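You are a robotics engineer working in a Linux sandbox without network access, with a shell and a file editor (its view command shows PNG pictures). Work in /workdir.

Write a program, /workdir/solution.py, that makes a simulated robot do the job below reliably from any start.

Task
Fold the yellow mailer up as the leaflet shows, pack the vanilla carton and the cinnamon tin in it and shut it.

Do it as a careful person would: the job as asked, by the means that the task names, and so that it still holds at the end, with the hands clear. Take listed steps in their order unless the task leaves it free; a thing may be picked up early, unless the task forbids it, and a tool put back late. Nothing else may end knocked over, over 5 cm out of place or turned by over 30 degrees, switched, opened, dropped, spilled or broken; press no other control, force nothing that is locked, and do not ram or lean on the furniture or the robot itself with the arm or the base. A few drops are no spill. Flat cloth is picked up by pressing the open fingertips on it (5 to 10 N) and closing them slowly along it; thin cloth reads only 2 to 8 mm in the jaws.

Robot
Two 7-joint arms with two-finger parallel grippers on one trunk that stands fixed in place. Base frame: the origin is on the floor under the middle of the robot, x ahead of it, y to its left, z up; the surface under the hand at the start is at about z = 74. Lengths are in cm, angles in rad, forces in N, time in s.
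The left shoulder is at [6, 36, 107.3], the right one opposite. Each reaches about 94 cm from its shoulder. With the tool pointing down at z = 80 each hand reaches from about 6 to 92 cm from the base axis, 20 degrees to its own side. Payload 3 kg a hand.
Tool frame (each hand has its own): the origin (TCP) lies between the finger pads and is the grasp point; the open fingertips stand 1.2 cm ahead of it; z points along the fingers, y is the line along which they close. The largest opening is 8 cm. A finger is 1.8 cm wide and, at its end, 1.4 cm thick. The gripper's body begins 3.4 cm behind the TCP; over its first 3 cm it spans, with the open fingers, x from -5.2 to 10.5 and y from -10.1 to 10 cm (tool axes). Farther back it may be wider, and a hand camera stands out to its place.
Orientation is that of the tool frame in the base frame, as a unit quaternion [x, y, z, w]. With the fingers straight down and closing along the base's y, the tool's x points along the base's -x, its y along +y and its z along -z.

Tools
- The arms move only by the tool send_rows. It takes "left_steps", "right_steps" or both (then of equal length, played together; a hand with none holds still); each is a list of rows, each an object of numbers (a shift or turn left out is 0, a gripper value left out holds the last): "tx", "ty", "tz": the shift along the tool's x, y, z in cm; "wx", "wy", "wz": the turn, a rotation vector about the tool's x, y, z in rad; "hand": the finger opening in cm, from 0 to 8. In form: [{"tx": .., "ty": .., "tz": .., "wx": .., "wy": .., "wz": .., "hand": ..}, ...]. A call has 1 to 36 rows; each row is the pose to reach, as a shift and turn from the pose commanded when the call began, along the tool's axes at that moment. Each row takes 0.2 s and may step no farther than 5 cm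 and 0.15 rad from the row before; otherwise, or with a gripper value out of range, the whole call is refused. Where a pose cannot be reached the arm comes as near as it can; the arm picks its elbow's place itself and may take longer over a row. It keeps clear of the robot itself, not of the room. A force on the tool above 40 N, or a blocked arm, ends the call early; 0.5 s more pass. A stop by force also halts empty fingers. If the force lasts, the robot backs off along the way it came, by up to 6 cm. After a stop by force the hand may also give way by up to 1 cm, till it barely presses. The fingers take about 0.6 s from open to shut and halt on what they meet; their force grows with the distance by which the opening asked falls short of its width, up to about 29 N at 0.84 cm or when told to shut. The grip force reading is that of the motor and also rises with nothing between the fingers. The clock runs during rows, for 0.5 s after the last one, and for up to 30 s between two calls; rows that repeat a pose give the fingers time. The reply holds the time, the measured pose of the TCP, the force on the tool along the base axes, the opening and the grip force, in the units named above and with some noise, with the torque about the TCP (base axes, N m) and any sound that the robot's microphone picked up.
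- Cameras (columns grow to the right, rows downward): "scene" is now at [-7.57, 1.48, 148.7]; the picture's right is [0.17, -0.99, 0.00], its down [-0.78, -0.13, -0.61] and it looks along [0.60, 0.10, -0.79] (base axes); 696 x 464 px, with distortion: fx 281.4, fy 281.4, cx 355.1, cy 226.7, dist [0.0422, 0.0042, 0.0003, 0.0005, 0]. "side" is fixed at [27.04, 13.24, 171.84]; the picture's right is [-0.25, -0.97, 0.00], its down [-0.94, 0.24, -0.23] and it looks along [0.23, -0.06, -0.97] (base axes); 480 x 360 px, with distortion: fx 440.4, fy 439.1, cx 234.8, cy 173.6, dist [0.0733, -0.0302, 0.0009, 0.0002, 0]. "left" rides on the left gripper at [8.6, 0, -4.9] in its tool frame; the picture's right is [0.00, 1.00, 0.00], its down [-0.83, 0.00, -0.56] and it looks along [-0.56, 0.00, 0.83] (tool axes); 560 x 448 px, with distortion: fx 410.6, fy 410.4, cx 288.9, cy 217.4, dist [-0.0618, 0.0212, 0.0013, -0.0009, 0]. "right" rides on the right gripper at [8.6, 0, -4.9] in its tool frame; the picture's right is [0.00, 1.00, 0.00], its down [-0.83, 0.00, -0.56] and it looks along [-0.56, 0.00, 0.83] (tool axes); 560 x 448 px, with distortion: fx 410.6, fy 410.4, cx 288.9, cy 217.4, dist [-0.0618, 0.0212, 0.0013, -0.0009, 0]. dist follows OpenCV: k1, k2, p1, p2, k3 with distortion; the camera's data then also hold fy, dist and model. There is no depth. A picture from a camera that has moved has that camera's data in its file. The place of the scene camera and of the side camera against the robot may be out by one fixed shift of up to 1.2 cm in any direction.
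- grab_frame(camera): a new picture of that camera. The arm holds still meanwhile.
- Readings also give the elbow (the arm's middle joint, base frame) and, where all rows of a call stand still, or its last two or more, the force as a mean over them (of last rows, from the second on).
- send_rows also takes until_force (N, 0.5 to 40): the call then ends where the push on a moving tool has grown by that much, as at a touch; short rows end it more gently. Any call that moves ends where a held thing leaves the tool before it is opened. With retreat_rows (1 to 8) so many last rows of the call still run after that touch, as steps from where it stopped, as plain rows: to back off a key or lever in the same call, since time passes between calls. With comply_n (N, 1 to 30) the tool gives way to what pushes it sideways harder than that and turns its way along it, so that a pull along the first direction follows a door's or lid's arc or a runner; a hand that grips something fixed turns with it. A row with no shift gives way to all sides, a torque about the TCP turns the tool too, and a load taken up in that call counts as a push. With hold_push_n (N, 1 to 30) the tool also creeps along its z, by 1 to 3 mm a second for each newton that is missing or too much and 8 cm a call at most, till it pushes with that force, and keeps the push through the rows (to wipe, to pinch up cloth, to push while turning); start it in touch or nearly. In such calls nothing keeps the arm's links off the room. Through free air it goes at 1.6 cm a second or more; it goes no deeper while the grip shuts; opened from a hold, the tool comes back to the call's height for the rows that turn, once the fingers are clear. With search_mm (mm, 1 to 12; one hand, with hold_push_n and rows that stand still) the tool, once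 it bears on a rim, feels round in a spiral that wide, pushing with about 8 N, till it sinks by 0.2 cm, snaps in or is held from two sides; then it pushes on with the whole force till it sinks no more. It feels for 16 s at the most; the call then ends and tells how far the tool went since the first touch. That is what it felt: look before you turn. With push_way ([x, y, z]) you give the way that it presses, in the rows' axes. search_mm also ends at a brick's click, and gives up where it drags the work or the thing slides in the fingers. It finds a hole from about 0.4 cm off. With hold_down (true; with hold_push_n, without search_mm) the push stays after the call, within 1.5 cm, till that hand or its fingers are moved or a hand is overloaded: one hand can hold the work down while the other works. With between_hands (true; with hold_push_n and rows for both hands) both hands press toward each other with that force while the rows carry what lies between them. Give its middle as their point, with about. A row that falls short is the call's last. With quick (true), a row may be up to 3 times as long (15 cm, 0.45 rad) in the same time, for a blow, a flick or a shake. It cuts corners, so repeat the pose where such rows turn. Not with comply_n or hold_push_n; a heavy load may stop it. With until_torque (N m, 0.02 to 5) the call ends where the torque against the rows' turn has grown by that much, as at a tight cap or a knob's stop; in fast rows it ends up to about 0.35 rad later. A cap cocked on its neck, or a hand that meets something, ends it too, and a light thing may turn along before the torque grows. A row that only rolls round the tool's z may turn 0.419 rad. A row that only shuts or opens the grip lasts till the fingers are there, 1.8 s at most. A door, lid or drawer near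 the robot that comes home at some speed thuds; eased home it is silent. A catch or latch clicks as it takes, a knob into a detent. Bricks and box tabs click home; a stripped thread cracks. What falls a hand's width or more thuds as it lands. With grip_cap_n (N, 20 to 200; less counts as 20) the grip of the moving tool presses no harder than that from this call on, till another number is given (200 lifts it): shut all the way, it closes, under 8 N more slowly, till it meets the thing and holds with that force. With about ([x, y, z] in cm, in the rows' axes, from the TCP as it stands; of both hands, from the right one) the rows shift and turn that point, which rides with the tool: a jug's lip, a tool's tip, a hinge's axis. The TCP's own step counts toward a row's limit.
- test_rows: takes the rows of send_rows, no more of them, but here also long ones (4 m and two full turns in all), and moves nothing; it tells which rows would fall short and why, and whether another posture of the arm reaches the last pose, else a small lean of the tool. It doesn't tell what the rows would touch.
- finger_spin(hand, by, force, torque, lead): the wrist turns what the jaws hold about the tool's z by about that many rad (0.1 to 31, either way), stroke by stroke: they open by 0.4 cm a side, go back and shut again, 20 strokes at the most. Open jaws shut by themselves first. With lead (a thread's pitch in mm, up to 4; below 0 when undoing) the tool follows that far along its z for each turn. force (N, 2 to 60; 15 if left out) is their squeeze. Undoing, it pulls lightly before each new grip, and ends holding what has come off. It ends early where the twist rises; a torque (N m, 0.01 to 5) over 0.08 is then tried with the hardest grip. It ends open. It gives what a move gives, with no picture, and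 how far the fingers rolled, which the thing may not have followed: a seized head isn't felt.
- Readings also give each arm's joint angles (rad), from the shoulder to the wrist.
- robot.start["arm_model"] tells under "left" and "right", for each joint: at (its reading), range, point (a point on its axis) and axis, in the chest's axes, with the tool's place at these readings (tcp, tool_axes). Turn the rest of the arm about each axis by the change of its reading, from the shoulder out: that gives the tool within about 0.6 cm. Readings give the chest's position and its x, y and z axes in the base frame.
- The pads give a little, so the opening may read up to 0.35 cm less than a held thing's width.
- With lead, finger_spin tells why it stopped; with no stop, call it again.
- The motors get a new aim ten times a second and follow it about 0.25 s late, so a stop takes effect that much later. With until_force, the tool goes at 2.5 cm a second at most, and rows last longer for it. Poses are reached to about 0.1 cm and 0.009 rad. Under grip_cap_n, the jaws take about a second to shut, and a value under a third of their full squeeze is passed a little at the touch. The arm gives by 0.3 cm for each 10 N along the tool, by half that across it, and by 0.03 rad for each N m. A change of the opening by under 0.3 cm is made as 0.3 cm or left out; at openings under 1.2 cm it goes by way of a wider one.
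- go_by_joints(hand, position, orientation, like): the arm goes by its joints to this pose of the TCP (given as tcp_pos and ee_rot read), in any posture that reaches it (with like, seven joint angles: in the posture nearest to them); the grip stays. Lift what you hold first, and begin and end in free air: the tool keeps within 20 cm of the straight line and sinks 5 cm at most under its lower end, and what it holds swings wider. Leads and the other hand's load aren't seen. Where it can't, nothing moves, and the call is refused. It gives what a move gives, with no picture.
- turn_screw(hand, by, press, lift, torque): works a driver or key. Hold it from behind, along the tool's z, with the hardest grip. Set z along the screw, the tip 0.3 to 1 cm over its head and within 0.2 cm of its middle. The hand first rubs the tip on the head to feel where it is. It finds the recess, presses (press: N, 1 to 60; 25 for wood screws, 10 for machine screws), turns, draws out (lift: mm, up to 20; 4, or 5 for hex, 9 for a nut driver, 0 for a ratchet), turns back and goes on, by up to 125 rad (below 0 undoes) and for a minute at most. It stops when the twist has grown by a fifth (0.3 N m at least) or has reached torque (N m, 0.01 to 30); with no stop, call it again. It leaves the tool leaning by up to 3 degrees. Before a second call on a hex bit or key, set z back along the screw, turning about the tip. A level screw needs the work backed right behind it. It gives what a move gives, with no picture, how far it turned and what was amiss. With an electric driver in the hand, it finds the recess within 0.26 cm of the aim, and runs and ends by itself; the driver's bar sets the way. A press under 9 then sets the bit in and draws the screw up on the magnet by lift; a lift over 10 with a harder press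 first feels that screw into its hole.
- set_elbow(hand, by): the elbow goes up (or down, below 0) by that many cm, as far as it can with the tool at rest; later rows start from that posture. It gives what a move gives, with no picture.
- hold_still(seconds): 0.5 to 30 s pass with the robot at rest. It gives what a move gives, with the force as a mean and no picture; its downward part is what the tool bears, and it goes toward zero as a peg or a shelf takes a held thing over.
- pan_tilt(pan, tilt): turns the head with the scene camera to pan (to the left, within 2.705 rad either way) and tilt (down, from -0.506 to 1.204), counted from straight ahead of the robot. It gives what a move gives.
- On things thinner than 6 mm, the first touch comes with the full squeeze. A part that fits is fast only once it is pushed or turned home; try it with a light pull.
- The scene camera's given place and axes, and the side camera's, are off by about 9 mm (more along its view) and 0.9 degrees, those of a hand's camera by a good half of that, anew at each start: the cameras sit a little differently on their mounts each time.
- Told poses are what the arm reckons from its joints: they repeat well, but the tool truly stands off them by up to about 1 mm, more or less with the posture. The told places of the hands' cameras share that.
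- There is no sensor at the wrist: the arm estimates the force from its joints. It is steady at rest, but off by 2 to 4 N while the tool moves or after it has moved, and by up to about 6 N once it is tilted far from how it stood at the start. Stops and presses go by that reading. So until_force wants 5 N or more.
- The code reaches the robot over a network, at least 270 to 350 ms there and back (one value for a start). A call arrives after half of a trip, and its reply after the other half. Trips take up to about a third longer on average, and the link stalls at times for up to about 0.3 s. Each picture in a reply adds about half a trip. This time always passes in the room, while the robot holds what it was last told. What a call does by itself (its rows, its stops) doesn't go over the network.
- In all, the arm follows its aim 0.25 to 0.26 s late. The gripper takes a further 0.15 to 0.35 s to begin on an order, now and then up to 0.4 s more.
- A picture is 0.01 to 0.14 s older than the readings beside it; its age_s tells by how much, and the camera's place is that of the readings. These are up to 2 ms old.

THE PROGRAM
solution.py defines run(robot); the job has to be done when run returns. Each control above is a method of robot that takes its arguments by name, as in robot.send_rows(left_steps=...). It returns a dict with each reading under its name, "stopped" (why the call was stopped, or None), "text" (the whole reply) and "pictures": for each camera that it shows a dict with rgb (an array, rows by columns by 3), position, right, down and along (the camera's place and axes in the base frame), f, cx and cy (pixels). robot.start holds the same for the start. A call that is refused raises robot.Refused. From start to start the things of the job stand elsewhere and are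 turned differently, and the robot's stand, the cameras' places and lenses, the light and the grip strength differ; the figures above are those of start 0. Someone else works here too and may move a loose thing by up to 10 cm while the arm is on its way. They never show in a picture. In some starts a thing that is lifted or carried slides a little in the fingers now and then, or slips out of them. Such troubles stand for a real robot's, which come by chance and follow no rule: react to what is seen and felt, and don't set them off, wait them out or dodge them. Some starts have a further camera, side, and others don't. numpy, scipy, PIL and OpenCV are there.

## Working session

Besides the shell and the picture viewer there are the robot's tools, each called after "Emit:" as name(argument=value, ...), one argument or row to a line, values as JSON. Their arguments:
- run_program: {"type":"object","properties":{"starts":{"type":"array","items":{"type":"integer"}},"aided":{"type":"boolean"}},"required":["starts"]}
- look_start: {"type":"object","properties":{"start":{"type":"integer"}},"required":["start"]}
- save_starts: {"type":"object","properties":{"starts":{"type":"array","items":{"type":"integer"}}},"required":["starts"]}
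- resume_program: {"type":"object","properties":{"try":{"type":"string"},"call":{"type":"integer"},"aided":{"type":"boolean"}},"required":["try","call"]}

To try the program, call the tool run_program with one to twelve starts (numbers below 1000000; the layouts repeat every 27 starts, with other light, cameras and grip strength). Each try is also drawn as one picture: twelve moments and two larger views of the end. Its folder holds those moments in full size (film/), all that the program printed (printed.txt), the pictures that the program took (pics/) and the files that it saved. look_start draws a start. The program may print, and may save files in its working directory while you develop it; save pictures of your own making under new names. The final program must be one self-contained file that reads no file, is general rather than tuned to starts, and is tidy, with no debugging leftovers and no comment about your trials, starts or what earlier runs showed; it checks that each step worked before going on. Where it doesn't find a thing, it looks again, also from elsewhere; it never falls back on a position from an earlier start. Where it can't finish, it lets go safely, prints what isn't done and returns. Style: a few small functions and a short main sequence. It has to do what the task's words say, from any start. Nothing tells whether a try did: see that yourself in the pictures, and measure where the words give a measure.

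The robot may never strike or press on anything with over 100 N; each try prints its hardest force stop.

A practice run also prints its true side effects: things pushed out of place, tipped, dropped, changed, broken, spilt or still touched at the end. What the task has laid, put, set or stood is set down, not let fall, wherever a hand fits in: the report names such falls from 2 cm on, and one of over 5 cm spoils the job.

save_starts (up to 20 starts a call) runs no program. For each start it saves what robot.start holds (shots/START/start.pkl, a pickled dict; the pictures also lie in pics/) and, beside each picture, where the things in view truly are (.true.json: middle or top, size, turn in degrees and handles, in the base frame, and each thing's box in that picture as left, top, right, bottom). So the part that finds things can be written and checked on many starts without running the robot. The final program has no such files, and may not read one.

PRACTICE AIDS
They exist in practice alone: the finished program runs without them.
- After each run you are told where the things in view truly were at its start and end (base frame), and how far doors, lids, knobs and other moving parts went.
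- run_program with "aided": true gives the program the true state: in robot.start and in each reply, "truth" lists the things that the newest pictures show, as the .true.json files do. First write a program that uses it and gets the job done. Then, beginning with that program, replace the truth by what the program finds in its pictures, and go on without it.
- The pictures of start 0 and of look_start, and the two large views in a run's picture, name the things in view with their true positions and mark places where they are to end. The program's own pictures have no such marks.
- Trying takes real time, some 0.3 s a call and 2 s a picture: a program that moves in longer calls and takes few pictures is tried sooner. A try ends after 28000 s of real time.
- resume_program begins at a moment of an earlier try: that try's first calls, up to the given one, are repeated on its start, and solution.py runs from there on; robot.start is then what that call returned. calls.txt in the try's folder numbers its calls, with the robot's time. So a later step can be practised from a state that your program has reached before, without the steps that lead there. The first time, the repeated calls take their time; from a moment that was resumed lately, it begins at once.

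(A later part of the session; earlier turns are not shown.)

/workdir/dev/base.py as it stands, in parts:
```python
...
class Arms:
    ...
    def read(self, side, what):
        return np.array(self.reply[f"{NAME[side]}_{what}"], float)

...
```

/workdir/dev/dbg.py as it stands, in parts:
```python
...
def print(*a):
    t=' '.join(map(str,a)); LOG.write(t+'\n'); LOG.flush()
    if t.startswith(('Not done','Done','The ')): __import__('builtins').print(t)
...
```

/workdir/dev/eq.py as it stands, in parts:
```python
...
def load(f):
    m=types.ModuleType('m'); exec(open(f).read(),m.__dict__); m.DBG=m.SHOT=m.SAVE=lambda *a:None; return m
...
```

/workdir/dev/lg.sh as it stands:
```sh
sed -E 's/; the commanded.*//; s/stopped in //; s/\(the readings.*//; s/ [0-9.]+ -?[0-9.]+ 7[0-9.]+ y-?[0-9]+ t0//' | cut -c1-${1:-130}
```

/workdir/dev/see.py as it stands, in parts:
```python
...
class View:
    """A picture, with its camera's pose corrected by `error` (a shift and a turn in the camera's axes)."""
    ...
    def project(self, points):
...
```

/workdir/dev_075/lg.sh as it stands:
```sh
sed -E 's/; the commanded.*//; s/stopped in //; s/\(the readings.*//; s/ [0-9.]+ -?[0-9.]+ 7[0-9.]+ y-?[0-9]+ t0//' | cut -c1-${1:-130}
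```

Emit:
run_program(
  starts=[16200,16205,16208,16220,16222,16226],
  aided=true,
)

```text
start 16200: the program ran to its end; ended at 688 s after 325 calls; force stops 0; side effects: none; picture: runs/095_start16200/film.png
truly, at the start (base frame, cm): yellow mailer middle [48.8, 6.6, 74.1], turned -48.0 degrees; vanilla carton middle [51.8, 36.4, 74.8], turned 83.0 degrees; yellow mailer inside top [49.1, 6.9, 74.3], turned -48.0 degrees; cinnamon tin middle [51.8, -21.0, 74.8], turned 1.0 degrees; yellow mailer left lid wing middle [54.5, 25.1, 74.1], turned to 0.0 degrees (shut 90.0, open 0.0); yellow mailer left back ear middle [47.6, 20.2, 74.1], turned to 0.0 degrees (shut 90.0, open 0.0); yellow mailer lid middle [61.1, 17.7, 74.1], turned to -0.0 degrees (shut 90.0, open 0.0); yellow mailer right inner wall middle [61.0, -7.0, 74.1], turned to 0.0 degrees (shut 90.0, open 0.0); yellow mailer right wall top middle [58.9, -4.6, 74.1], turned to 0.0 degrees (shut 90.0, open 0.0); yellow mailer tuck flap middle [66.9, 23.0, 74.1], turned to -0.0 degrees (shut 90.0, open 0.0); yellow mailer back wall middle [55.0, 12.2, 74.1], turned to -0.0 degrees (shut 90.0, open 0.0); yellow mailer right outer wall middle [56.7, -2.1, 74.1], turned to -0.0 degrees (shut 90.0, open 0.0); yellow mailer left outer wall middle [40.9, 15.4, 74.1], turned to -0.0 degrees (shut 90.0, open 0.0); yellow mailer left wall top middle [38.7, 17.8, 74.1], turned to 0.0 degrees (shut 90.0, open 0.0); yellow mailer right front ear middle [49.9, -6.9, 74.1], turned to -0.0 degrees (shut 90.0, open 0.0); yellow mailer left inner wall middle [36.5, 20.2, 74.1], turned to 0.0 degrees (shut 90.0, open 0.0)
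truly, at the end (base frame, cm): yellow mailer middle [46.5, 9.4, 74.1], turned -85.0 degrees; vanilla carton middle [61.8, 28.3, 74.8], turned 179.0 degrees; yellow mailer inside top [46.9, 9.4, 74.3], turned -85.0 degrees; cinnamon tin middle [63.7, -18.2, 74.8], turned -90.0 degrees; grater housing middle [57.5, -34.0, 79.0], turned -90.0 degrees; shredding drum middle [47.5, -34.5, 79.5], turned -90.0 degrees; yellow mailer left lid wing middle [51.0, 19.6, 85.3], turned to 0.6 degrees (shut 90.0, open 0.0); leaflet middle [77.4, -53.0, 87.3], turned -90.0 degrees; grater base middle [53.5, -53.0, 76.0], turned -90.0 degrees; heat dial middle [60.5, 58.5, 74.8], turned -90.0 degrees; grater column middle [38.5, -46.0, 77.7], turned -90.0 degrees; yellow mailer left wall top middle [45.8, 17.9, 80.0], turned to 92.1 degrees (shut 90.0, open 0.0); yellow mailer tuck flap middle [51.7, 9.8, 93.1], turned to 0.0 degrees (shut 90.0, open 0.0); yellow mailer left back ear middle [48.8, 18.1, 77.0], turned to 89.5 degrees (shut 90.0, open 0.0); yellow dish middle [37.0, -34.0, 76.1], turned -90.0 degrees; yellow mailer left outer wall middle [45.7, 18.2, 77.1], turned to 89.5 degrees (shut 90.0, open 0.0)
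truly, parts that move: yellow mailer left lid wing turns from 90 (shut) to 0 (open) degrees: 0 at the start, 0 to 0.6 on the way, 0.6 at the end; yellow mailer left back ear turns from 90 (shut) to 0 (open) degrees: 0 at the start, -0.6 to 160.3 on the way, 89.5 at the end; yellow mailer lid turns from 90 (shut) to 0 (open) degrees: -0 at the start, -0 to 2.4 on the way, 1.7 at the end; yellow mailer right inner wall turns from 90 (shut) to 0 (open) degrees: 0 at the start, 0 to 109.2 on the way, 87.6 at the end; yellow mailer right wall top turns from 90 (shut) to 0 (open) degrees: 0 at the start, 0 to 98 on the way, 91.7 at the end; yellow mailer tuck flap turns from 90 (shut) to 0 (open) degrees: -0 at the start, -0 to -0 on the way, 0 at the end; yellow mailer back wall turns from 90 (shut) to 0 (open) degrees: -0 at the start, -0 to 137.9 on the way, 89.4 at the end; yellow mailer right outer wall turns from 90 (shut) to 0 (open) degrees: -0 at the start, -2.5 to 90.4 on the way, 89.5 at the end
Not done: pack the vanilla carton, pack the cinnamon tin, shut the mailer (fold only).

start 16205: the program ran to its end; ended at 750 s after 366 calls; force stops 0; side effects: none; picture: runs/095_start16205/film.png
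truly, at the start (base frame, cm): yellow mailer middle [59.1, 6.5, 74.1], turned -97.0 degrees; vanilla carton middle [61.3, 35.0, 74.8], turned 34.0 degrees; yellow mailer inside top [59.5, 6.5, 74.3], turned -97.0 degrees; cinnamon tin middle [63.1, -29.1, 74.8], turned -57.0 degrees; yellow mailer right inner wall middle [56.9, -11.7, 74.1], turned to 0.0 degrees (shut 90.0, open 0.0); yellow mailer right wall top middle [57.3, -8.5, 74.1], turned to 0.0 degrees (shut 90.0, open 0.0); yellow mailer right front ear middle [49.6, -3.3, 74.1], turned to -0.0 degrees (shut 90.0, open 0.0); yellow mailer right outer wall middle [57.7, -5.2, 74.1], turned to -0.0 degrees (shut 90.0, open 0.0); yellow dish middle [52.0, -39.0, 76.1], turned -90.0 degrees; shredding drum middle [62.5, -39.5, 79.5], turned -90.0 degrees; yellow mailer right back ear middle [66.0, -5.2, 74.1], turned to 0.0 degrees (shut 90.0, open 0.0); yellow mailer left inner wall middle [61.2, 24.7, 74.1], turned to 0.0 degrees (shut 90.0, open 0.0); yellow mailer left wall top middle [60.8, 21.5, 74.1], turned to 0.0 degrees (shut 90.0, open 0.0); yellow mailer left front ear middle [52.2, 18.3, 74.1], turned to -0.0 degrees (shut 90.0, open 0.0); yellow mailer left outer wall middle [60.4, 18.2, 74.1], turned to -0.0 degrees (shut 90.0, open 0.0); yellow mailer front wall middle [50.8, 7.5, 74.1], turned to 0.0 degrees (shut 90.0, open 0.0)
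truly, at the end (base frame, cm): yellow mailer middle [54.7, 4.4, 74.1], turned -85.0 degrees; vanilla carton middle [76.8, 25.0, 74.8], turned 0.0 degrees; yellow mailer inside top [55.1, 4.4, 74.3], turned -85.0 degrees; cinnamon tin middle [76.4, -23.0, 74.8], turned -180.0 degrees; shredding drum middle [62.5, -39.5, 79.5], turned -90.0 degrees; grater housing middle [72.5, -39.0, 79.0], turned -90.0 degrees; yellow dish middle [52.0, -39.0, 76.1], turned -90.0 degrees; grater column middle [53.5, -51.0, 77.7], turned -90.0 degrees; yellow mailer left lid wing middle [59.4, 14.7, 85.3], turned to 0.9 degrees (shut 90.0, open 0.0); hinge pin middle [65.7, 56.5, 74.8], turned -90.0 degrees; cheddar chunk middle [53.5, -60.0, 76.1], turned -90.0 degrees; grater base middle [68.5, -58.0, 76.0], turned -90.0 degrees; heat dial middle [75.5, 53.5, 74.8], turned -90.0 degrees; yellow mailer left wall top middle [54.0, 12.9, 80.1], turned to 86.5 degrees (shut 90.0, open 0.0); yellow mailer left back ear middle [57.0, 13.1, 77.0], turned to 89.5 degrees (shut 90.0, open 0.0); yellow mailer left outer wall middle [54.0, 13.2, 77.1], turned to 89.5 degrees (shut 90.0, open 0.0)
truly, parts that move: yellow mailer right inner wall turns from 90 (shut) to 0 (open) degrees: 0 at the start, 0 to 110.8 on the way, 88 at the end; yellow mailer right wall top turns from 90 (shut) to 0 (open) degrees: 0 at the start, 0 to 99.2 on the way, 91.3 at the end; yellow mailer right front ear turns from 90 (shut) to 0 (open) degrees: -0 at the start, -0 to 166.3 on the way, 89.5 at the end; yellow mailer right outer wall turns from 90 (shut) to 0 (open) degrees: -0 at the start, -2.3 to 90.4 on the way, 89.5 at the end; yellow mailer right back ear turns from 90 (shut) to 0 (open) degrees: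 0 at the start, 0 to 154.8 on the way, 90 at the end; yellow mailer left inner wall turns from 90 (shut) to 0 (open) degrees: 0 at the start, -0.4 to 110.6 on the way, 92.8 at the end; yellow mailer left wall top turns from 90 (shut) to 0 (open) degrees: 0 at the start, -0.6 to 99.2 on the way, 86.5 at the end; yellow mailer left front ear turns from 90 (shut) to 0 (open) degrees: -0 at the start, -0.2 to 162.1 on the way, 89.5 at the end
Not done: pack the vanilla carton, pack the cinnamon tin, shut the mailer (fold only).

start 16208: the program ran to its end; ended at 769 s after 361 calls; force stops 0; side effects: none; picture: runs/095_start16208/film.png
truly, at the start (base frame, cm): yellow mailer middle [53.9, -17.3, 74.1], turned -69.0 degrees; vanilla carton middle [64.0, 15.4, 74.8], turned -6.0 degrees; yellow mailer inside top [54.2, -17.2, 74.3], turned -69.0 degrees; cinnamon tin middle [45.6, -46.7, 74.8], turned -76.0 degrees; yellow mailer left inner wall middle [47.2, -0.2, 74.1], turned to 0.0 degrees (shut 90.0, open 0.0); yellow mailer left wall top middle [48.4, -3.2, 74.1], turned to 0.0 degrees (shut 90.0, open 0.0); yellow mailer left outer wall middle [49.6, -6.3, 74.1], turned to -0.0 degrees (shut 90.0, open 0.0); yellow mailer right front ear middle [50.1, -30.4, 74.1], turned to -0.0 degrees (shut 90.0, open 0.0); yellow mailer left back ear middle [57.6, -4.2, 74.1], turned to 0.0 degrees (shut 90.0, open 0.0); shredding drum middle [57.5, -59.5, 79.5], turned -90.0 degrees; yellow dish middle [47.0, -59.0, 76.1], turned -90.0 degrees; yellow mailer left front ear middle [42.3, -10.1, 74.1], turned to -0.0 degrees (shut 90.0, open 0.0); yellow mailer right inner wall middle [60.5, -34.4, 74.1], turned to 0.0 degrees (shut 90.0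, open 0.0); yellow mailer right wall top middle [59.3, -31.4, 74.1], turned to 0.0 degrees (shut 90.0, open 0.0); yellow mailer right outer wall middle [58.1, -28.3, 74.1], turned to -0.0 degrees (shut 90.0, open 0.0); yellow mailer left lid wing middle [65.8, -2.1, 74.1], turned to 0.0 degrees (shut 90.0, open 0.0)
truly, at the end (base frame, cm): yellow mailer middle [49.9, -2.0, 74.1], turned -90.0 degrees; vanilla carton middle [72.1, 21.7, 74.8], turned 1.0 degrees; yellow mailer inside top [50.3, -2.0, 74.3], turned -90.0 degrees; cinnamon tin middle [69.7, -25.2, 74.8], turned -180.0 degrees; hinge pin middle [60.7, 36.5, 74.8], turned -90.0 degrees; drip tray middle [61.7, 46.0, 75.0], turned -90.0 degrees; heat dial middle [70.5, 33.5, 74.8], turned -90.0 degrees; shredding drum middle [57.5, -59.5, 79.5], turned -90.0 degrees; grater housing middle [67.5, -59.0, 79.0], turned -90.0 degrees; overflow ring middle [77.0, 43.5, 74.5], turned -90.0 degrees; yellow mailer right lid wing middle [55.4, -11.9, 85.3], turned to 1.3 degrees (shut 90.0, open 0.0); yellow dish middle [47.0, -59.0, 76.1], turned -90.0 degrees; yellow mailer left lid wing middle [55.3, 7.8, 85.3], turned to 0.9 degrees (shut 90.0, open 0.0); yellow mailer right wall top middle [49.9, -10.6, 80.0], turned to 91.8 degrees (shut 90.0, open 0.0); yellow mailer right outer wall middle [49.9, -10.9, 77.1], turned to 89.5 degrees (shut 90.0, open 0.0); yellow mailer right inner wall middle [49.9, -10.2, 77.1], turned to 87.5 degrees (shut 90.0, open 0.0)
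truly, parts that move: yellow mailer left inner wall turns from 90 (shut) to 0 (open) degrees: 0 at the start, -0.1 to 109.6 on the way, 87.5 at the end; yellow mailer left wall top turns from 90 (shut) to 0 (open) degrees: 0 at the start, -0.2 to 99.3 on the way, 91.8 at the end; yellow mailer left outer wall turns from 90 (shut) to 0 (open) degrees: -0 at the start, -0.2 to 90.4 on the way, 89.5 at the end; yellow mailer right front ear turns from 90 (shut) to 0 (open) degrees: -0 at the start, -0 to 165 on the way, 89.5 at the end; yellow mailer left back ear turns from 90 (shut) to 0 (open) degrees: 0 at the start, 0 to 159 on the way, 89.5 at the end; yellow mailer left front ear turns from 90 (shut) to 0 (open) degrees: -0 at the start, -1.3 to 163.1 on the way, 89.5 at the end; yellow mailer right inner wall turns from 90 (shut) to 0 (open) degrees: 0 at the start, 0 to 109.5 on the way, 87.5 at the end; yellow mailer right wall top turns from 90 (shut) to 0 (open) degrees: 0 at the start, 0 to 99.2 on the way, 91.8 at the end
Not done: pack the vanilla carton, pack the cinnamon tin, shut the mailer (fold only).

start 16220: the program ran to its end; ended at 695 s after 325 calls; force stops 0; side effects: none; picture: runs/095_start16220/film.png
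truly, at the start (base frame, cm): yellow mailer middle [44.5, -8.7, 74.1], turned -81.0 degrees; vanilla carton middle [53.9, 17.1, 74.8], turned 95.0 degrees; yellow mailer inside top [44.9, -8.6, 74.3], turned -81.0 degrees; cinnamon tin middle [58.1, -24.6, 74.8], turned 17.0 degrees; yellow mailer left lid wing middle [59.3, 3.7, 74.1], turned to 0.0 degrees (shut 90.0, open 0.0); yellow mailer left back ear middle [50.9, 3.3, 74.1], turned to 0.0 degrees (shut 90.0, open 0.0); yellow mailer right inner wall middle [47.4, -26.8, 74.1], turned to 0.0 degrees (shut 90.0, open 0.0); yellow mailer right wall top middle [46.9, -23.6, 74.1], turned to 0.0 degrees (shut 90.0, open 0.0); yellow mailer right outer wall middle [46.4, -20.3, 74.1], turned to -0.0 degrees (shut 90.0, open 0.0); yellow mailer right back ear middle [54.3, -18.1, 74.1], turned to 0.0 degrees (shut 90.0, open 0.0); yellow mailer lid middle [60.9, -6.1, 74.1], turned to -0.0 degrees (shut 90.0, open 0.0); yellow mailer left inner wall middle [41.6, 9.4, 74.1], turned to 0.0 degrees (shut 90.0, open 0.0); yellow mailer left wall top middle [42.1, 6.2, 74.1], turned to 0.0 degrees (shut 90.0, open 0.0); yellow mailer tuck flap middle [68.6, -4.8, 74.1], turned to -0.0 degrees (shut 90.0, open 0.0); yellow mailer left outer wall middle [42.7, 3.0, 74.1], turned to -0.0 degrees (shut 90.0, open 0.0); yellow mailer right front ear middle [38.1, -20.7, 74.1], turned to -0.0 degrees (shut 90.0, open 0.0)
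truly, at the end (base frame, cm): yellow mailer middle [50.0, -2.0, 74.1], turned -90.0 degrees; vanilla carton middle [66.9, 25.1, 74.8], turned 179.0 degrees; yellow mailer inside top [50.4, -2.0, 74.3], turned -90.0 degrees; cinnamon tin middle [66.6, -26.9, 74.8], turned 1.0 degrees; heat dial middle [65.5, 38.5, 74.8], turned -90.0 degrees; hinge pin middle [55.7, 41.5, 74.8], turned -90.0 degrees; grater housing middle [62.5, -54.0, 79.0], turned -90.0 degrees; shredding drum middle [52.5, -54.5, 79.5], turned -90.0 degrees; drip tray middle [56.7, 51.0, 75.0], turned -90.0 degrees; overflow ring middle [72.0, 48.5, 74.5], turned -90.0 degrees; yellow mailer right lid wing middle [55.3, -11.8, 85.3], turned to 1.3 degrees (shut 90.0, open 0.0); yellow dish middle [42.0, -54.0, 76.1], turned -90.0 degrees; yellow mailer left lid wing middle [55.3, 7.9, 85.3], turned to 0.6 degrees (shut 90.0, open 0.0); yellow mailer right wall top middle [50.0, -10.5, 80.0], turned to 91.7 degrees (shut 90.0, open 0.0); grater column middle [43.5, -66.0, 77.7], turned -90.0 degrees; yellow mailer right outer wall middle [50.0, -10.8, 77.1], turned to 89.5 degrees (shut 90.0, open 0.0)
truly, parts that move: yellow mailer left lid wing turns from 90 (shut) to 0 (open) degrees: 0 at the start, 0 to 0.6 on the way, 0.6 at the end; yellow mailer left back ear turns from 90 (shut) to 0 (open) degrees: 0 at the start, -0.6 to 159.4 on the way, 89.5 at the end; yellow mailer right inner wall turns from 90 (shut) to 0 (open) degrees: 0 at the start, 0 to 109.9 on the way, 87.6 at the end; yellow mailer right wall top turns from 90 (shut) to 0 (open) degrees: 0 at the start, 0 to 99 on the way, 91.7 at the end; yellow mailer right outer wall turns from 90 (shut) to 0 (open) degrees: -0 at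 the start, -2.8 to 90.4 on the way, 89.5 at the end; yellow mailer right back ear turns from 90 (shut) to 0 (open) degrees: 0 at the start, 0 to 150.9 on the way, 89.5 at the end; yellow mailer lid turns from 90 (shut) to 0 (open) degrees: -0 at the start, -0 to 13.2 on the way, 1.3 at the end; yellow mailer left inner wall turns from 90 (shut) to 0 (open) degrees: 0 at the start, -0.4 to 108.3 on the way, 89.6 at the end
Not done: pack the vanilla carton, pack the cinnamon tin, shut the mailer (fold only).

start 16222: the program ran to its end; ended at 579 s after 277 calls; force stops 0; side effects: none; picture: runs/095_start16222/film.png
truly, at the start (base frame, cm): yellow mailer middle [51.7, -6.1, 74.1], turned -86.0 degrees; vanilla carton middle [58.1, 21.1, 74.8], turned 19.0 degrees; yellow mailer inside top [52.1, -6.1, 74.3], turned -86.0 degrees; cinnamon tin middle [72.9, -24.5, 74.8], turned -99.0 degrees; yellow mailer left inner wall middle [50.4, 12.2, 74.1], turned to 0.0 degrees (shut 90.0, open 0.0); yellow mailer right inner wall middle [52.9, -24.4, 74.1], turned to 0.0 degrees (shut 90.0, open 0.0); yellow mailer right back ear middle [60.6, -16.4, 74.1], turned to 0.0 degrees (shut 90.0, open 0.0); yellow mailer right wall top middle [52.7, -21.1, 74.1], turned to 0.0 degrees (shut 90.0, open 0.0); yellow mailer left wall top middle [50.7, 9.0, 74.1], turned to 0.0 degrees (shut 90.0, open 0.0); yellow mailer right outer wall middle [52.4, -17.9, 74.1], turned to -0.0 degrees (shut 90.0, open 0.0); yellow mailer right lid wing middle [68.9, -14.8, 74.1], turned to 0.0 degrees (shut 90.0, open 0.0); yellow mailer left outer wall middle [50.9, 5.7, 74.1], turned to -0.0 degrees (shut 90.0, open 0.0); yellow mailer left back ear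 middle [59.1, 5.3, 74.1], turned to 0.0 degrees (shut 90.0, open 0.0); yellow mailer left front ear middle [42.7, 4.2, 74.1], turned to -0.0 degrees (shut 90.0, open 0.0); yellow mailer right front ear middle [44.2, -17.5, 74.1], turned to -0.0 degrees (shut 90.0, open 0.0); yellow mailer back wall middle [60.0, -5.5, 74.1], turned to -0.0 degrees (shut 90.0, open 0.0)
truly, at the end (base frame, cm): yellow mailer middle [50.0, -1.8, 74.1], turned -90.0 degrees; vanilla carton middle [71.2, 25.0, 74.8], turned 0.0 degrees; yellow mailer inside top [50.4, -1.8, 74.3], turned -90.0 degrees; cinnamon tin middle [72.9, -24.5, 74.8], turned -99.0 degrees; hinge pin middle [60.7, 41.5, 74.8], turned -90.0 degrees; shredding drum middle [57.5, -54.5, 79.5], turned -90.0 degrees; grater housing middle [67.5, -54.0, 79.0], turned -90.0 degrees; heat dial middle [70.5, 38.5, 74.8], turned -90.0 degrees; drip tray middle [61.7, 51.0, 75.0], turned -90.0 degrees; yellow dish middle [47.0, -54.0, 76.1], turned -90.0 degrees; overflow ring middle [77.0, 48.5, 74.5], turned -90.0 degrees; yellow mailer right lid wing middle [55.4, -11.7, 85.3], turned to 1.4 degrees (shut 90.0, open 0.0); yellow mailer left lid wing middle [55.4, 8.0, 85.3], turned to 0.8 degrees (shut 90.0, open 0.0); grater column middle [48.5, -66.0, 77.7], turned -90.0 degrees; yellow mailer right wall top middle [50.0, -10.4, 80.0], turned to 91.7 degrees (shut 90.0, open 0.0); yellow mailer right back ear middle [53.1, -10.3, 77.0], turned to 89.5 degrees (shut 90.0, open 0.0)
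truly, parts that move: yellow mailer left inner wall turns from 90 (shut) to 0 (open) degrees: 0 at the start, -0.2 to 109.3 on the way, 87.2 at the end; yellow mailer right inner wall turns from 90 (shut) to 0 (open) degrees: 0 at the start, 0 to 111.5 on the way, 87.6 at the end; yellow mailer right back ear turns from 90 (shut) to 0 (open) degrees: 0 at the start, 0 to 153.9 on the way, 89.5 at the end; yellow mailer right wall top turns from 90 (shut) to 0 (open) degrees: 0 at the start, 0 to 99.1 on the way, 91.7 at the end; yellow mailer left wall top turns from 90 (shut) to 0 (open) degrees: 0 at the start, -0.2 to 99.2 on the way, 92.1 at the end; yellow mailer right outer wall turns from 90 (shut) to 0 (open) degrees: -0 at the start, -2.6 to 90.4 on the way, 89.5 at the end; yellow mailer right lid wing turns from 90 (shut) to 0 (open) degrees: 0 at the start, 0 to 1.5 on the way, 1.4 at the end; yellow mailer left outer wall turns from 90 (shut) to 0 (open) degrees: -0 at the start, -2.7 to 90.4 on the way, 90.4 at the end
Not done: pack the vanilla carton, pack the cinnamon tin, shut the mailer (fold only).

start 16226: the program ran to its end; ended at 837 s after 402 calls; force stops 0; side effects: none; picture: runs/095_start16226/film.png
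truly, at the start (base frame, cm): yellow mailer middle [59.1, -6.5, 74.1], turned 15.0 degrees; vanilla carton middle [74.4, 18.3, 74.8], turned 62.0 degrees; yellow mailer inside top [58.9, -6.1, 74.3], turned 15.0 degrees; cinnamon tin middle [45.6, -25.0, 74.8], turned -71.0 degrees; shredding drum middle [57.5, -49.5, 79.5], turned -90.0 degrees; grater housing middle [67.5, -49.0, 79.0], turned -90.0 degrees; yellow mailer tuck flap middle [52.5, 17.0, 74.1], turned to -0.0 degrees (shut 90.0, open 0.0); yellow mailer lid middle [54.6, 9.4, 74.1], turned to -0.0 degrees (shut 90.0, open 0.0); yellow mailer right lid wing middle [64.1, 12.1, 74.1], turned to 0.0 degrees (shut 90.0, open 0.0); yellow dish middle [47.0, -49.0, 76.1], turned -90.0 degrees; yellow mailer left lid wing middle [45.1, 6.8, 74.1], turned to 0.0 degrees (shut 90.0, open 0.0); yellow mailer back wall middle [56.8, 1.6, 74.1], turned to -0.0 degrees (shut 90.0, open 0.0); yellow mailer right back ear middle [67.3, 4.3, 74.1], turned to 0.0 degrees (shut 90.0, open 0.0); yellow mailer left front ear middle [50.8, -17.3, 74.1], turned to -0.0 degrees (shut 90.0, open 0.0); yellow mailer front wall middle [61.3, -14.5, 74.1], turned to 0.0 degrees (shut 90.0, open 0.0); yellow mailer left back ear middle [46.4, -1.5, 74.1], turned to 0.0 degrees (shut 90.0, open 0.0)
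truly, at the end (base frame, cm): yellow mailer middle [50.0, -2.0, 74.1], turned -90.0 degrees; vanilla carton middle [71.7, 25.0, 74.8], turned -180.0 degrees; yellow mailer inside top [50.4, -2.0, 74.3], turned -90.0 degrees; cinnamon tin middle [71.9, -25.0, 74.8], turned 179.0 degrees; shredding drum middle [57.5, -49.5, 79.5], turned -90.0 degrees; grater housing middle [67.5, -49.0, 79.0], turned -90.0 degrees; hinge pin middle [60.7, 46.5, 74.8], turned -90.0 degrees; heat dial middle [70.5, 43.5, 74.8], turned -90.0 degrees; yellow dish middle [47.0, -49.0, 76.1], turned -90.0 degrees; drip tray middle [61.7, 56.0, 75.0], turned -90.0 degrees; grater column middle [48.5, -61.0, 77.7], turned -90.0 degrees; yellow mailer right lid wing middle [55.5, -11.9, 85.3], turned to 1.2 degrees (shut 90.0, open 0.0); overflow ring middle [77.0, 53.5, 74.5], turned -90.0 degrees; yellow mailer left lid wing middle [55.5, 7.8, 85.3], turned to 0.6 degrees (shut 90.0, open 0.0); yellow mailer right wall top middle [50.0, -10.5, 80.0], turned to 92.1 degrees (shut 90.0, open 0.0); grater base middle [63.5, -68.0, 76.0], turned -90.0 degrees
truly, parts that move: yellow mailer tuck flap turns from 90 (shut) to 0 (open) degrees: -0 at the start, -0 to 9 on the way, -0 at the end; yellow mailer lid turns from 90 (shut) to 0 (open) degrees: -0 at the start, -0.5 to 7.3 on the way, 0.1 at the end; yellow mailer right lid wing turns from 90 (shut) to 0 (open) degrees: 0 at the start, 0 to 2.4 on the way, 1.2 at the end; yellow mailer left lid wing turns from 90 (shut) to 0 (open) degrees: 0 at the start, 0 to 0.6 on the way, 0.6 at the end; yellow mailer back wall turns from 90 (shut) to 0 (open) degrees: -0 at the start, -0 to 138 on the way, 89.4 at the end; yellow mailer right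 back ear turns from 90 (shut) to 0 (open) degrees: 0 at the start, 0 to 161.7 on the way, 89.5 at the end; yellow mailer left front ear turns from 90 (shut) to 0 (open) degrees: -0 at the start, -0.7 to 164.9 on the way, 89.5 at the end; yellow mailer front wall turns from 90 (shut) to 0 (open) degrees: 0 at the start, -34.1 to 91.2 on the way, 90 at the end
Not done: pack the vanilla carton, pack the cinnamon tin, shut the mailer (fold only).
```

```bash
cd /workdir; for d in runs/095_*; do echo == $d; grep -E 'STAND|lie|land|Not done|  !|taken|down|back err|width|lost' $d/log.txt | sh dev/lg.sh 120; done
```

```text
== runs/095_start16200
STAND-IN roll_back_walll (2, 0.8362267768696542, 'slide') 7 9
   width 0.28
STAND-IN set_downl (0, 0.4918885873884673, 'slide') 4 9
   width 0.28
   land True [ 0.3 -0.8  2.4] [ 0.   -0.03  0.07]
246 down err -0.14 0.11 yaw 0.0 fw=88.3 L 0,-1,2 0.28 R 0,0,-1 8.0 
STAND-IN tip_outer_walll (1, 0.6973019152547532, 'out') 12 18
293 back err 2.70 2.20 yaw -5.0 bw=65.4 fw=51.8 row=22 L 1,-1,-2 0.0 R 1,1,0 6.04 
309 lost err 2.70 2.20 yaw -5.0  L -2,0,0 8.0 R 0,-1,-1 6.04  [leaflet 84.6 21.4 87.3 y-97 t0]
   lie [2.7 2.2 0. ] -5.0 51.8 0
346 taken err -0.11 0.09 yaw 0.0 fw=59.6 L 0,1,-2 0.28 R 0,0,-1 8.0 
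   land True [-1.5 -0.4  0.7] [ 0.01 -0.04  0.06]
350 down err -0.10 0.10 yaw 0.0 fw=89.3 L -2,0,1 0.28 R 0,0,-1 8.0 
   land True [-0.5 -2.2  2.8] [-0.01  0.02  0.09]
363 back err 0.00 0.10 yaw 0.0 bw=66.5 L 0,-2,3 0.28 R 2,1,0 8.0 
  ! 470.7  ['row 3 (right hand): the held thing left the tool
STAND-IN tip_outer_wallr (0, 0.5134948961707163, 'out') 11 22
545 back err -1.70 0.00 yaw 1.0 lfe=84 L 0,1,-1 5.98 R 1,1,0 0.0 
562 lost err -1.70 0.00 yaw 1.0  L 0,0,-1 5.98 R -1,0,0 7.97  [leaflet 77.4 -53.0 87.3 y-90 t0] [leaflet 84.6 21.4 87.3 
   lie [-1.7  0.   0. ] 1.0 89.7 0
594 taken err 0.00 0.00 yaw 0.0  L 1,0,0 7.97 R 0,1,-1 0.28 
   land True [ 1.  -0.1  0.4] [ 0.01 -0.01  0.09]
597 down err 0.00 0.00 yaw 0.0  L 0,0,0 7.97 R 1,0,0 0.28 
   land True [ 0.3 -2.2  2.4] [ 0.   -0.03  0.14]
609 back err -0.10 0.00 yaw 0.0 bw=88.4 low=22 L 0,0,0 7.97 R 0,-2,2 0.28 
  ! 640.0  ['row 3 (left hand): the held thing left the tool
Not done: pack the vanilla carton, pack the cinnamon tin, shut the mailer (fold only).
== runs/095_start16205
STAND-IN roll_back_walll (2, 0.07489045723387489, 'slide') 1 9
   width 0.29
STAND-IN set_downl (0, 0.6911581213503617, 'out') 6 9
264 down err -0.26 2.78 yaw 0.0 bw=59.5 fw=13.5 L 1,2,0 0.0 R 1,0,0 8.0 
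281 lost err -0.26 2.78 yaw 0.0  L 0,1,1 8.0 R -1,0,0 8.0 
   lie [-0.3  0.1  0. ] 0.0 13.5 60
317 taken err -0.00 2.70 yaw 0.0  L 0,0,0 0.29 R -1,0,0 8.0 
   land True [0.4 1.8 1.9] [-0.01  0.    0.07]
323 down err 0.00 0.05 yaw 0.0 fw=88.6 L 0,2,2 0.29 R 0,-1,-1 8.0 
STAND-IN tip_outer_walll (0, 0.4558208295705408, 'out') 10 22
364 back err 2.40 3.25 yaw 0.0 bw=60.5 fw=51.3 row=7 L 0,2,2 0.0 R 0,0,1 5.98 
383 lost err 2.40 3.25 yaw 0.0  L 0,2,0 7.95 R 1,0,-1 5.98 
   lie [2.4 0.5 0. ] 0.0 51.3 61
416 taken err 0.10 2.68 yaw 0.0  L -1,2,1 0.29 R 0,0,0 8.0 
   land True [0.  0.9 3.2] [ 0.   -0.01  0.09]
424 down err 0.10 0.05 yaw 0.0 fw=89.5 L 0,1,3 0.29 R 0,0,1 8.0 
   land True [0.1 0.1 4. ] [ 0.   -0.05  0.09]
436 back err 0.20 0.05 yaw 0.0  L 0,0,4 0.29 R 1,0,0 8.0 
  ! 539.1  ['row 10 (right hand): the held thing left the tool
STAND-IN tip_outer_wallr (0, 0.4168183207073806, 'out') 9 22
614 back err -1.80 0.25 yaw 0.0 lfe=84 L 1,0,2 5.98 R 0,-1,-1 0.0 
630 lost err -1.80 0.25 yaw 0.0  L 2,1,1 5.98 R 0,0,1 7.96 
   lie [-1.8  0.3  0. ] 0.0 89.8 0
659 taken err 0.00 0.00 yaw 0.0  L -1,1,1 7.98 R 0,-1,-2 0.29 
   land True [ 0.2 -0.3  2.1] [-0.05  0.02  0.04]
662 down err -0.00 -0.05 yaw 0.0 fw=89.5 L -2,2,1 7.98 R 0,0,2 0.29 
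   land True [ 1.2 -0.1  2.4] [-0.03  0.03  0.07]
675 back err -0.00 -0.05 yaw 0.0 low=23 L -1,0,1 7.98 R 1,0,2 0.29 
  ! 705.7  ['row 1 (left hand): the held thing left the tool
Not done: pack the vanilla carton, pack the cinnamon tin, shut the mailer (fold only).
== runs/095_start16208
STAND-IN roll_back_walll (2, 0.24991502677977095, 'out') 2 9
  ! 228.3  ['row 4 (left hand): the held thing left the tool
253 lost err -0.94 13.02 yaw -1.5  L 1,1,-2 8.0 R -1,-2,1 7.95 
   lie [-1.  11.2  0. ] -1.5 28.3 49
290 taken err -0.00 1.86 yaw 0.0  L 0,2,-1 0.3 R -2,-1,2 7.95 
  ! 308.4  ['left hand out of reach, approached as far as the arm can: row 7 (row 7: the arm is stretched; short by 1.1 
  ! 309.9  ['left hand out of reach, approached as far as the arm can: row 1 (row 1: the arm is stretched; short by 2.3 
STAND-IN set_downl (0, 0.6636271360425798, 'out') 5 9
328 down err 0.00 3.30 yaw 0.0 bw=64.3 fw=15.3 L -1,-1,0 0.0 R -1,-1,-2 7.95 
348 lost err 0.00 3.30 yaw 0.0  L 0,-1,-1 8.0 R 0,-1,-1 7.95 
   lie [0.  0.2 0. ] 0.0 15.3 65
383 taken err -0.00 3.12 yaw 0.0  L 0,0,0 0.3 R -1,-2,1 7.95 
   land True [-0.7  2.1  2. ] [ 0.   -0.01  0.07]
390 down err 0.00 0.10 yaw 0.0 fw=88.7 L -1,2,2 0.3 R -2,1,0 7.95 
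STAND-IN tip_outer_walll (0, 0.22255566245707809, 'out') 4 22
   land True [-0.3 -1.5 10.6] [ 0.04 -0.1   0.36]
442 back err 0.00 0.10 yaw 0.0 bw=64.2 row=16 L 0,-2,11 0.3 R -2,0,0 5.97 
  ! 545.9  ['row 3 (right hand): the held thing left the tool
STAND-IN tip_outer_wallr (1, 0.7697129816614952, 'out') 13 18
621 back err -1.20 0.00 yaw 1.0 lfe=84 low=19 L -1,0,1 6.0 R -2,0,1 0.0 
637 lost err -1.20 0.00 yaw 1.0  L 0,0,1 6.0 R -1,-1,-1 8.0 
   lie [-1.2  0.   0. ] 1.0 89.5 0
670 taken err 0.00 0.00 yaw 0.0  L 0,1,1 8.0 R -3,1,0 0.3 
   land True [-0.8 -1.5  1.3] [-0.02  0.06  0.07]
673 down err -0.00 -0.10 yaw 0.0  L -2,0,1 8.0 R -1,-2,1 0.3 
   land True [-2.  -0.2  0.7] [-0.05  0.04  0.1 ]
686 back err -0.10 -0.10 yaw 0.0 low=23 L -1,1,-2 8.0 R -2,0,1 0.3 
  ! 715.8  ['row 3 (left hand): the held thing left the tool
Not done: pack the vanilla carton, pack the cinnamon tin, shut the mailer (fold only).
== runs/095_start16220
STAND-IN roll_back_walll (1, 0.3900772325619919, 'out') 7 20
STAND-IN set_downl (0, 0.7790017811449096, 'slide') 7 9
   width 0.27
   land True [-0.7 -0.9  1.8] [-0.01 -0.01  0.03]
257 down err -0.30 0.10 yaw 0.0 fw=88.2 L -1,-1,2 0.27 R 0,0,-1 7.98 
STAND-IN tip_outer_walll (1, 0.7886755524802156, 'out') 14 18
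305 back err 1.90 1.80 yaw -4.0 fw=51.6 row=22 L 0,1,0 0.0 R 0,0,0 6.03 
321 lost err 1.90 1.80 yaw -4.0  L -1,-1,0 7.98 R -1,0,1 6.03 
   lie [1.9 1.8 0. ] -4.0 51.6 0
358 taken err -0.20 -0.01 yaw 0.0 bw=62.1 fw=59.6 L -1,0,1 0.27 R 0,0,0 8.0 
   land True [-1.3 -0.7  1.5] [ 0.   -0.03  0.09]
362 down err -0.20 0.10 yaw 0.0 fw=88.7 L -1,-1,2 0.27 R -1,1,0 8.0 
   land True [-0.2 -0.4  1.6] [ 0.01 -0.05  0.04]
374 back err -0.10 0.10 yaw 0.0  L 0,0,2 0.27 R 1,0,0 8.0 
  ! 482.4  ['row 3 (right hand): the held thing left the tool
STAND-IN tip_outer_wallr (0, 0.4803715694897032, 'out') 10 22
554 back err -1.50 0.50 yaw -1.0 lfe=84 L -1,-1,0 5.98 R 1,2,-2 0.0 
571 lost err -1.50 0.50 yaw -1.0  L -2,-1,0 5.98 R 0,1,0 8.0 
   lie [-1.5  0.5  0. ] -1.0 89.7 0
605 taken err 0.00 0.00 yaw 0.0  L 0,-1,-1 7.98 R 0,1,0 0.29 
   land True [-0.6  0.1 -0.3] [0.04 0.   0.02]
609 down err 0.00 0.10 yaw 0.0  L 0,-1,-1 7.98 R -1,0,0 0.29 
   land True [ 0.4 -0.2  1.7] [0.02 0.01 0.03]
621 back err -0.10 0.00 yaw 0.0 low=23 L 0,-1,-1 7.98 R 0,0,2 0.29 
  ! 651.1  ['row 3 (left hand): the held thing left the tool
Not done: pack the vanilla carton, pack the cinnamon tin, shut the mailer (fold only).
== runs/095_start16222
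STAND-IN roll_back_walll (3, 0.48150035401697133, 'slide') 5 11
   width 0.3
STAND-IN set_downl (0, 0.5291104395115211, 'slide') 4 9
   width 0.3
   land True [1.3 0.9 2.7] [ 0.   -0.03  0.06]
204 down err -0.20 0.10 yaw 0.0 fw=89.0 L 1,1,3 0.3 R -1,-1,0 7.99 
STAND-IN tip_outer_walll (1, 0.7779874629851136, 'out') 14 18
251 back err 2.00 2.20 yaw -5.0 fw=52.0 row=23 L -1,1,-1 0.0 R -1,0,0 5.96 
268 lost err 2.00 2.20 yaw -5.0  L -1,0,0 7.99 R 0,0,0 5.96 
   lie [2.  2.2 0. ] -5.0 52.0 0
305 taken err -0.11 0.09 yaw 0.0 bw=61.5 fw=59.9 L 1,2,0 0.3 R -2,1,1 7.96 
   land True [0.6 0.1 0.6] [ 0.02 -0.02  0.07]
309 down err -0.10 0.00 yaw 0.0 fw=89.4 L 1,0,1 0.3 R -1,0,0 7.96 
   land True [ 0.4 -0.4  1.1] [ 0.02 -0.02  0.1 ]
321 back err -0.10 0.10 yaw 0.0  L 0,0,1 0.3 R -2,-1,0 7.96 
  ! 423.1  ['row 10 (right hand): the held thing left the tool
STAND-IN tip_outer_wallr (0, 0.28683296588677976, 'slide') 6 22
   width 0.3
   land True [-1.   1.9  0.5] [ 0.   -0.01  0.03]
504 back err -0.10 0.00 yaw 0.0 low=23 L 0,0,0 5.99 R -1,2,0 0.3 
  ! 534.5  ['row 3 (left hand): the held thing left the tool
Not done: pack the vanilla carton, pack the cinnamon tin, shut the mailer (fold only).
== runs/095_start16226
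STAND-IN roll_back_walll (3, 0.009219167080880775, 'out') 1 11
  ! 286.6  ['row 4 (left hand): the held thing left the tool
  ! 299.8  ["row 10 (left hand): the force on the tool changed by as much as was asked
316 lost err -1.24 1.82 yaw -18.6  L 2,-2,0 8.0 R -1,-1,-1 8.0 
   lie [-2.6 -2.1  0. ] -18.6 3.9 77
351 taken err 0.10 4.21 yaw 0.0  L 0,1,2 0.29 R 0,-2,0 8.0 
STAND-IN set_downl (0, 0.5530448008514786, 'slide') 4 9
   width 0.29
   land True [0.7 0.3 3.2] [-0.01 -0.02  0.08]
392 down err 0.05 0.10 yaw 0.2 fw=88.5 L 1,0,3 0.29 R 0,-2,-1 8.0 
STAND-IN tip_outer_walll (0, 0.2567254252880237, 'slide') 5 22
   width 0.27
  ! 441.9  ["row 4 (left hand): the force on the tool changed by as much as was asked
   land False [0.3 1.1 1.3] [ 0.01 -0.44  1.12]
442 back err 0.20 0.10 yaw 0.0 bw=67.7 fw=88.1 row=16 L 0,1,1 0.27 R -1,-1,0 5.99 
462 lost err -0.10 0.60 yaw 1.0  L -1,-1,-2 8.0 R -1,-2,0 5.99 
   lie [-0.1  0.6  0. ] 1.0 52.0 0
501 taken err -0.20 0.00 yaw 0.0 fw=59.7 L -2,0,-1 0.29 R -1,-1,0 8.0 
   land True [-0.4 -0.9  0.9] [-0.02 -0.01  0.02]
505 down err -0.20 0.10 yaw 0.0 fw=89.0 L 0,-1,1 0.29 R -1,-1,-1 8.0 
   land True [-0.5 -1.4  0.1] [-0.03 -0.01  0.08]
517 back err -0.20 0.10 yaw 0.0 bw=69.1 row=23 L 0,-1,0 0.29 R -1,-2,0 8.0 
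  ! 621.5  ['row 3 (right hand): the held thing left the tool
STAND-IN tip_outer_wallr (0, 0.21852865524077747, 'slide') 4 22
   width 0.17
  ! 697.8  ["row 3 (right hand): the force on the tool changed by as much as was asked
   land False [-0.1 -0.5  0. ] [-0.03  1.    2.46]
698 back err -0.90 0.00 yaw 0.0  L 1,1,1 5.99 R 0,0,0 0.17 
  ! 699.7  ["row 2 (right hand): the force on the tool changed by as much as was asked
714 lost err -0.90 0.20 yaw 0.0  L 1,-1,0 5.99 R -1,-1,-1 8.0 
   lie [-0.9  0.2  0. ] 0.0 89.5 0
747 taken err 0.00 0.00 yaw 0.0  L 0,0,1 7.98 R -1,0,0 0.29 
   land True [-0.7 -1.5  0.9] [-0.03  0.03  0.05]
750 down err -0.10 0.00 yaw 0.0  L 0,0,1 7.98 R -1,-2,1 0.29 
   land True [-1.3 -1.1  3.2] [-0.02 -0.03  0.07]
763 back err -0.10 0.00 yaw 0.0 low=23 L 0,-1,2 7.98 R -1,-1,3 0.29 
  ! 794.0  ['row 3 (left hand): the held thing left the tool
Not done: pack the vanilla carton, pack the cinnamon tin, shut the mailer (fold only).
```

```bash
cd /workdir
cat dev/vt.py; python3 - <<'EOF'
import pickle,glob,numpy as np,cv2
fs=sorted(glob.glob('runs/095_*/lie*.pkl')); print(len(fs))
src=open('dev/base.py').read()+open('dev/see.py').read(); exec(src)
tiles=[]
for f in fs:
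    D=pickle.load(open(f,'rb')); v=View(D['scene'],D['errors']['scene']); c=v.project(D['near'][0]+[5,0,5]).astype(int)
    im=D['scene']['rgb']; im=cv2.copyMakeBorder(im,100,100,100,100,0)[c[1]+100-55:c[1]+100+55,c[0]+100-95:c[0]+100+95]
    tiles.append(cv2.resize(im,None,fx=1.6,fy=1.6,interpolation=cv2.INTER_CUBIC))
while len(tiles)%4: tiles.append(tiles[0]*0)
cv2.imwrite('v/a.png',np.vstack([np.hstack(tiles[i:i+4]) for i in range(0,len(tiles),4)])[...,::-1])
tiles=[cv2.resize(pickle.load(open(f,'rb'))['left']['rgb'],None,fx=.55,fy=.55,interpolation=cv2.INTER_AREA) for f in fs]
while len(tiles)%4: tiles.append(tiles[0]*0)
cv2.imwrite('v/b.png',np.vstack([np.hstack(tiles[i:i+4]) for i in range(0,len(tiles),4)])[...,::-1])
EOF
```

```text
import sys,pickle,json,glob,time; sys.path.insert(0,'/workdir/dev')
for f in ('base','see'): exec(open(f'/workdir/dev/{f}.py').read())
def truth(s):
    T={}
    for f in glob.glob(f'/workdir/shots/{s}/pics/*.true.json'):
        j=json.load(open(f)); j=j if isinstance(j,list) else j['things']
        for t in j: T[t['name']]=t
    return T
def start(s): return pickle.load(open(f'/workdir/shots/{s}/start.pkl','rb'))
wrap=lambda a,p=360:(a+p/2)%p-p/2
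LOOKS=(28,31,33,35,38,40,43,46,49,51,53,27)
def looks(s,keys=('left-20','left50','left120','right-20','right50','right120')):
    D=pickle.load(open(f'/workdir/runs/047_start{s}/looks.pkl','rb')); E={c:np.zeros(6) for c in ('scene','left','right')}
    V={k:View(p,E[re.match('scene|left|right',k)[0]]) for k,p in D.items() if k!='truth'}
    f,q=calibrate([V[k] for k in ('scene',)+keys],list(E.values())); return D,V,E,f,q
14
```

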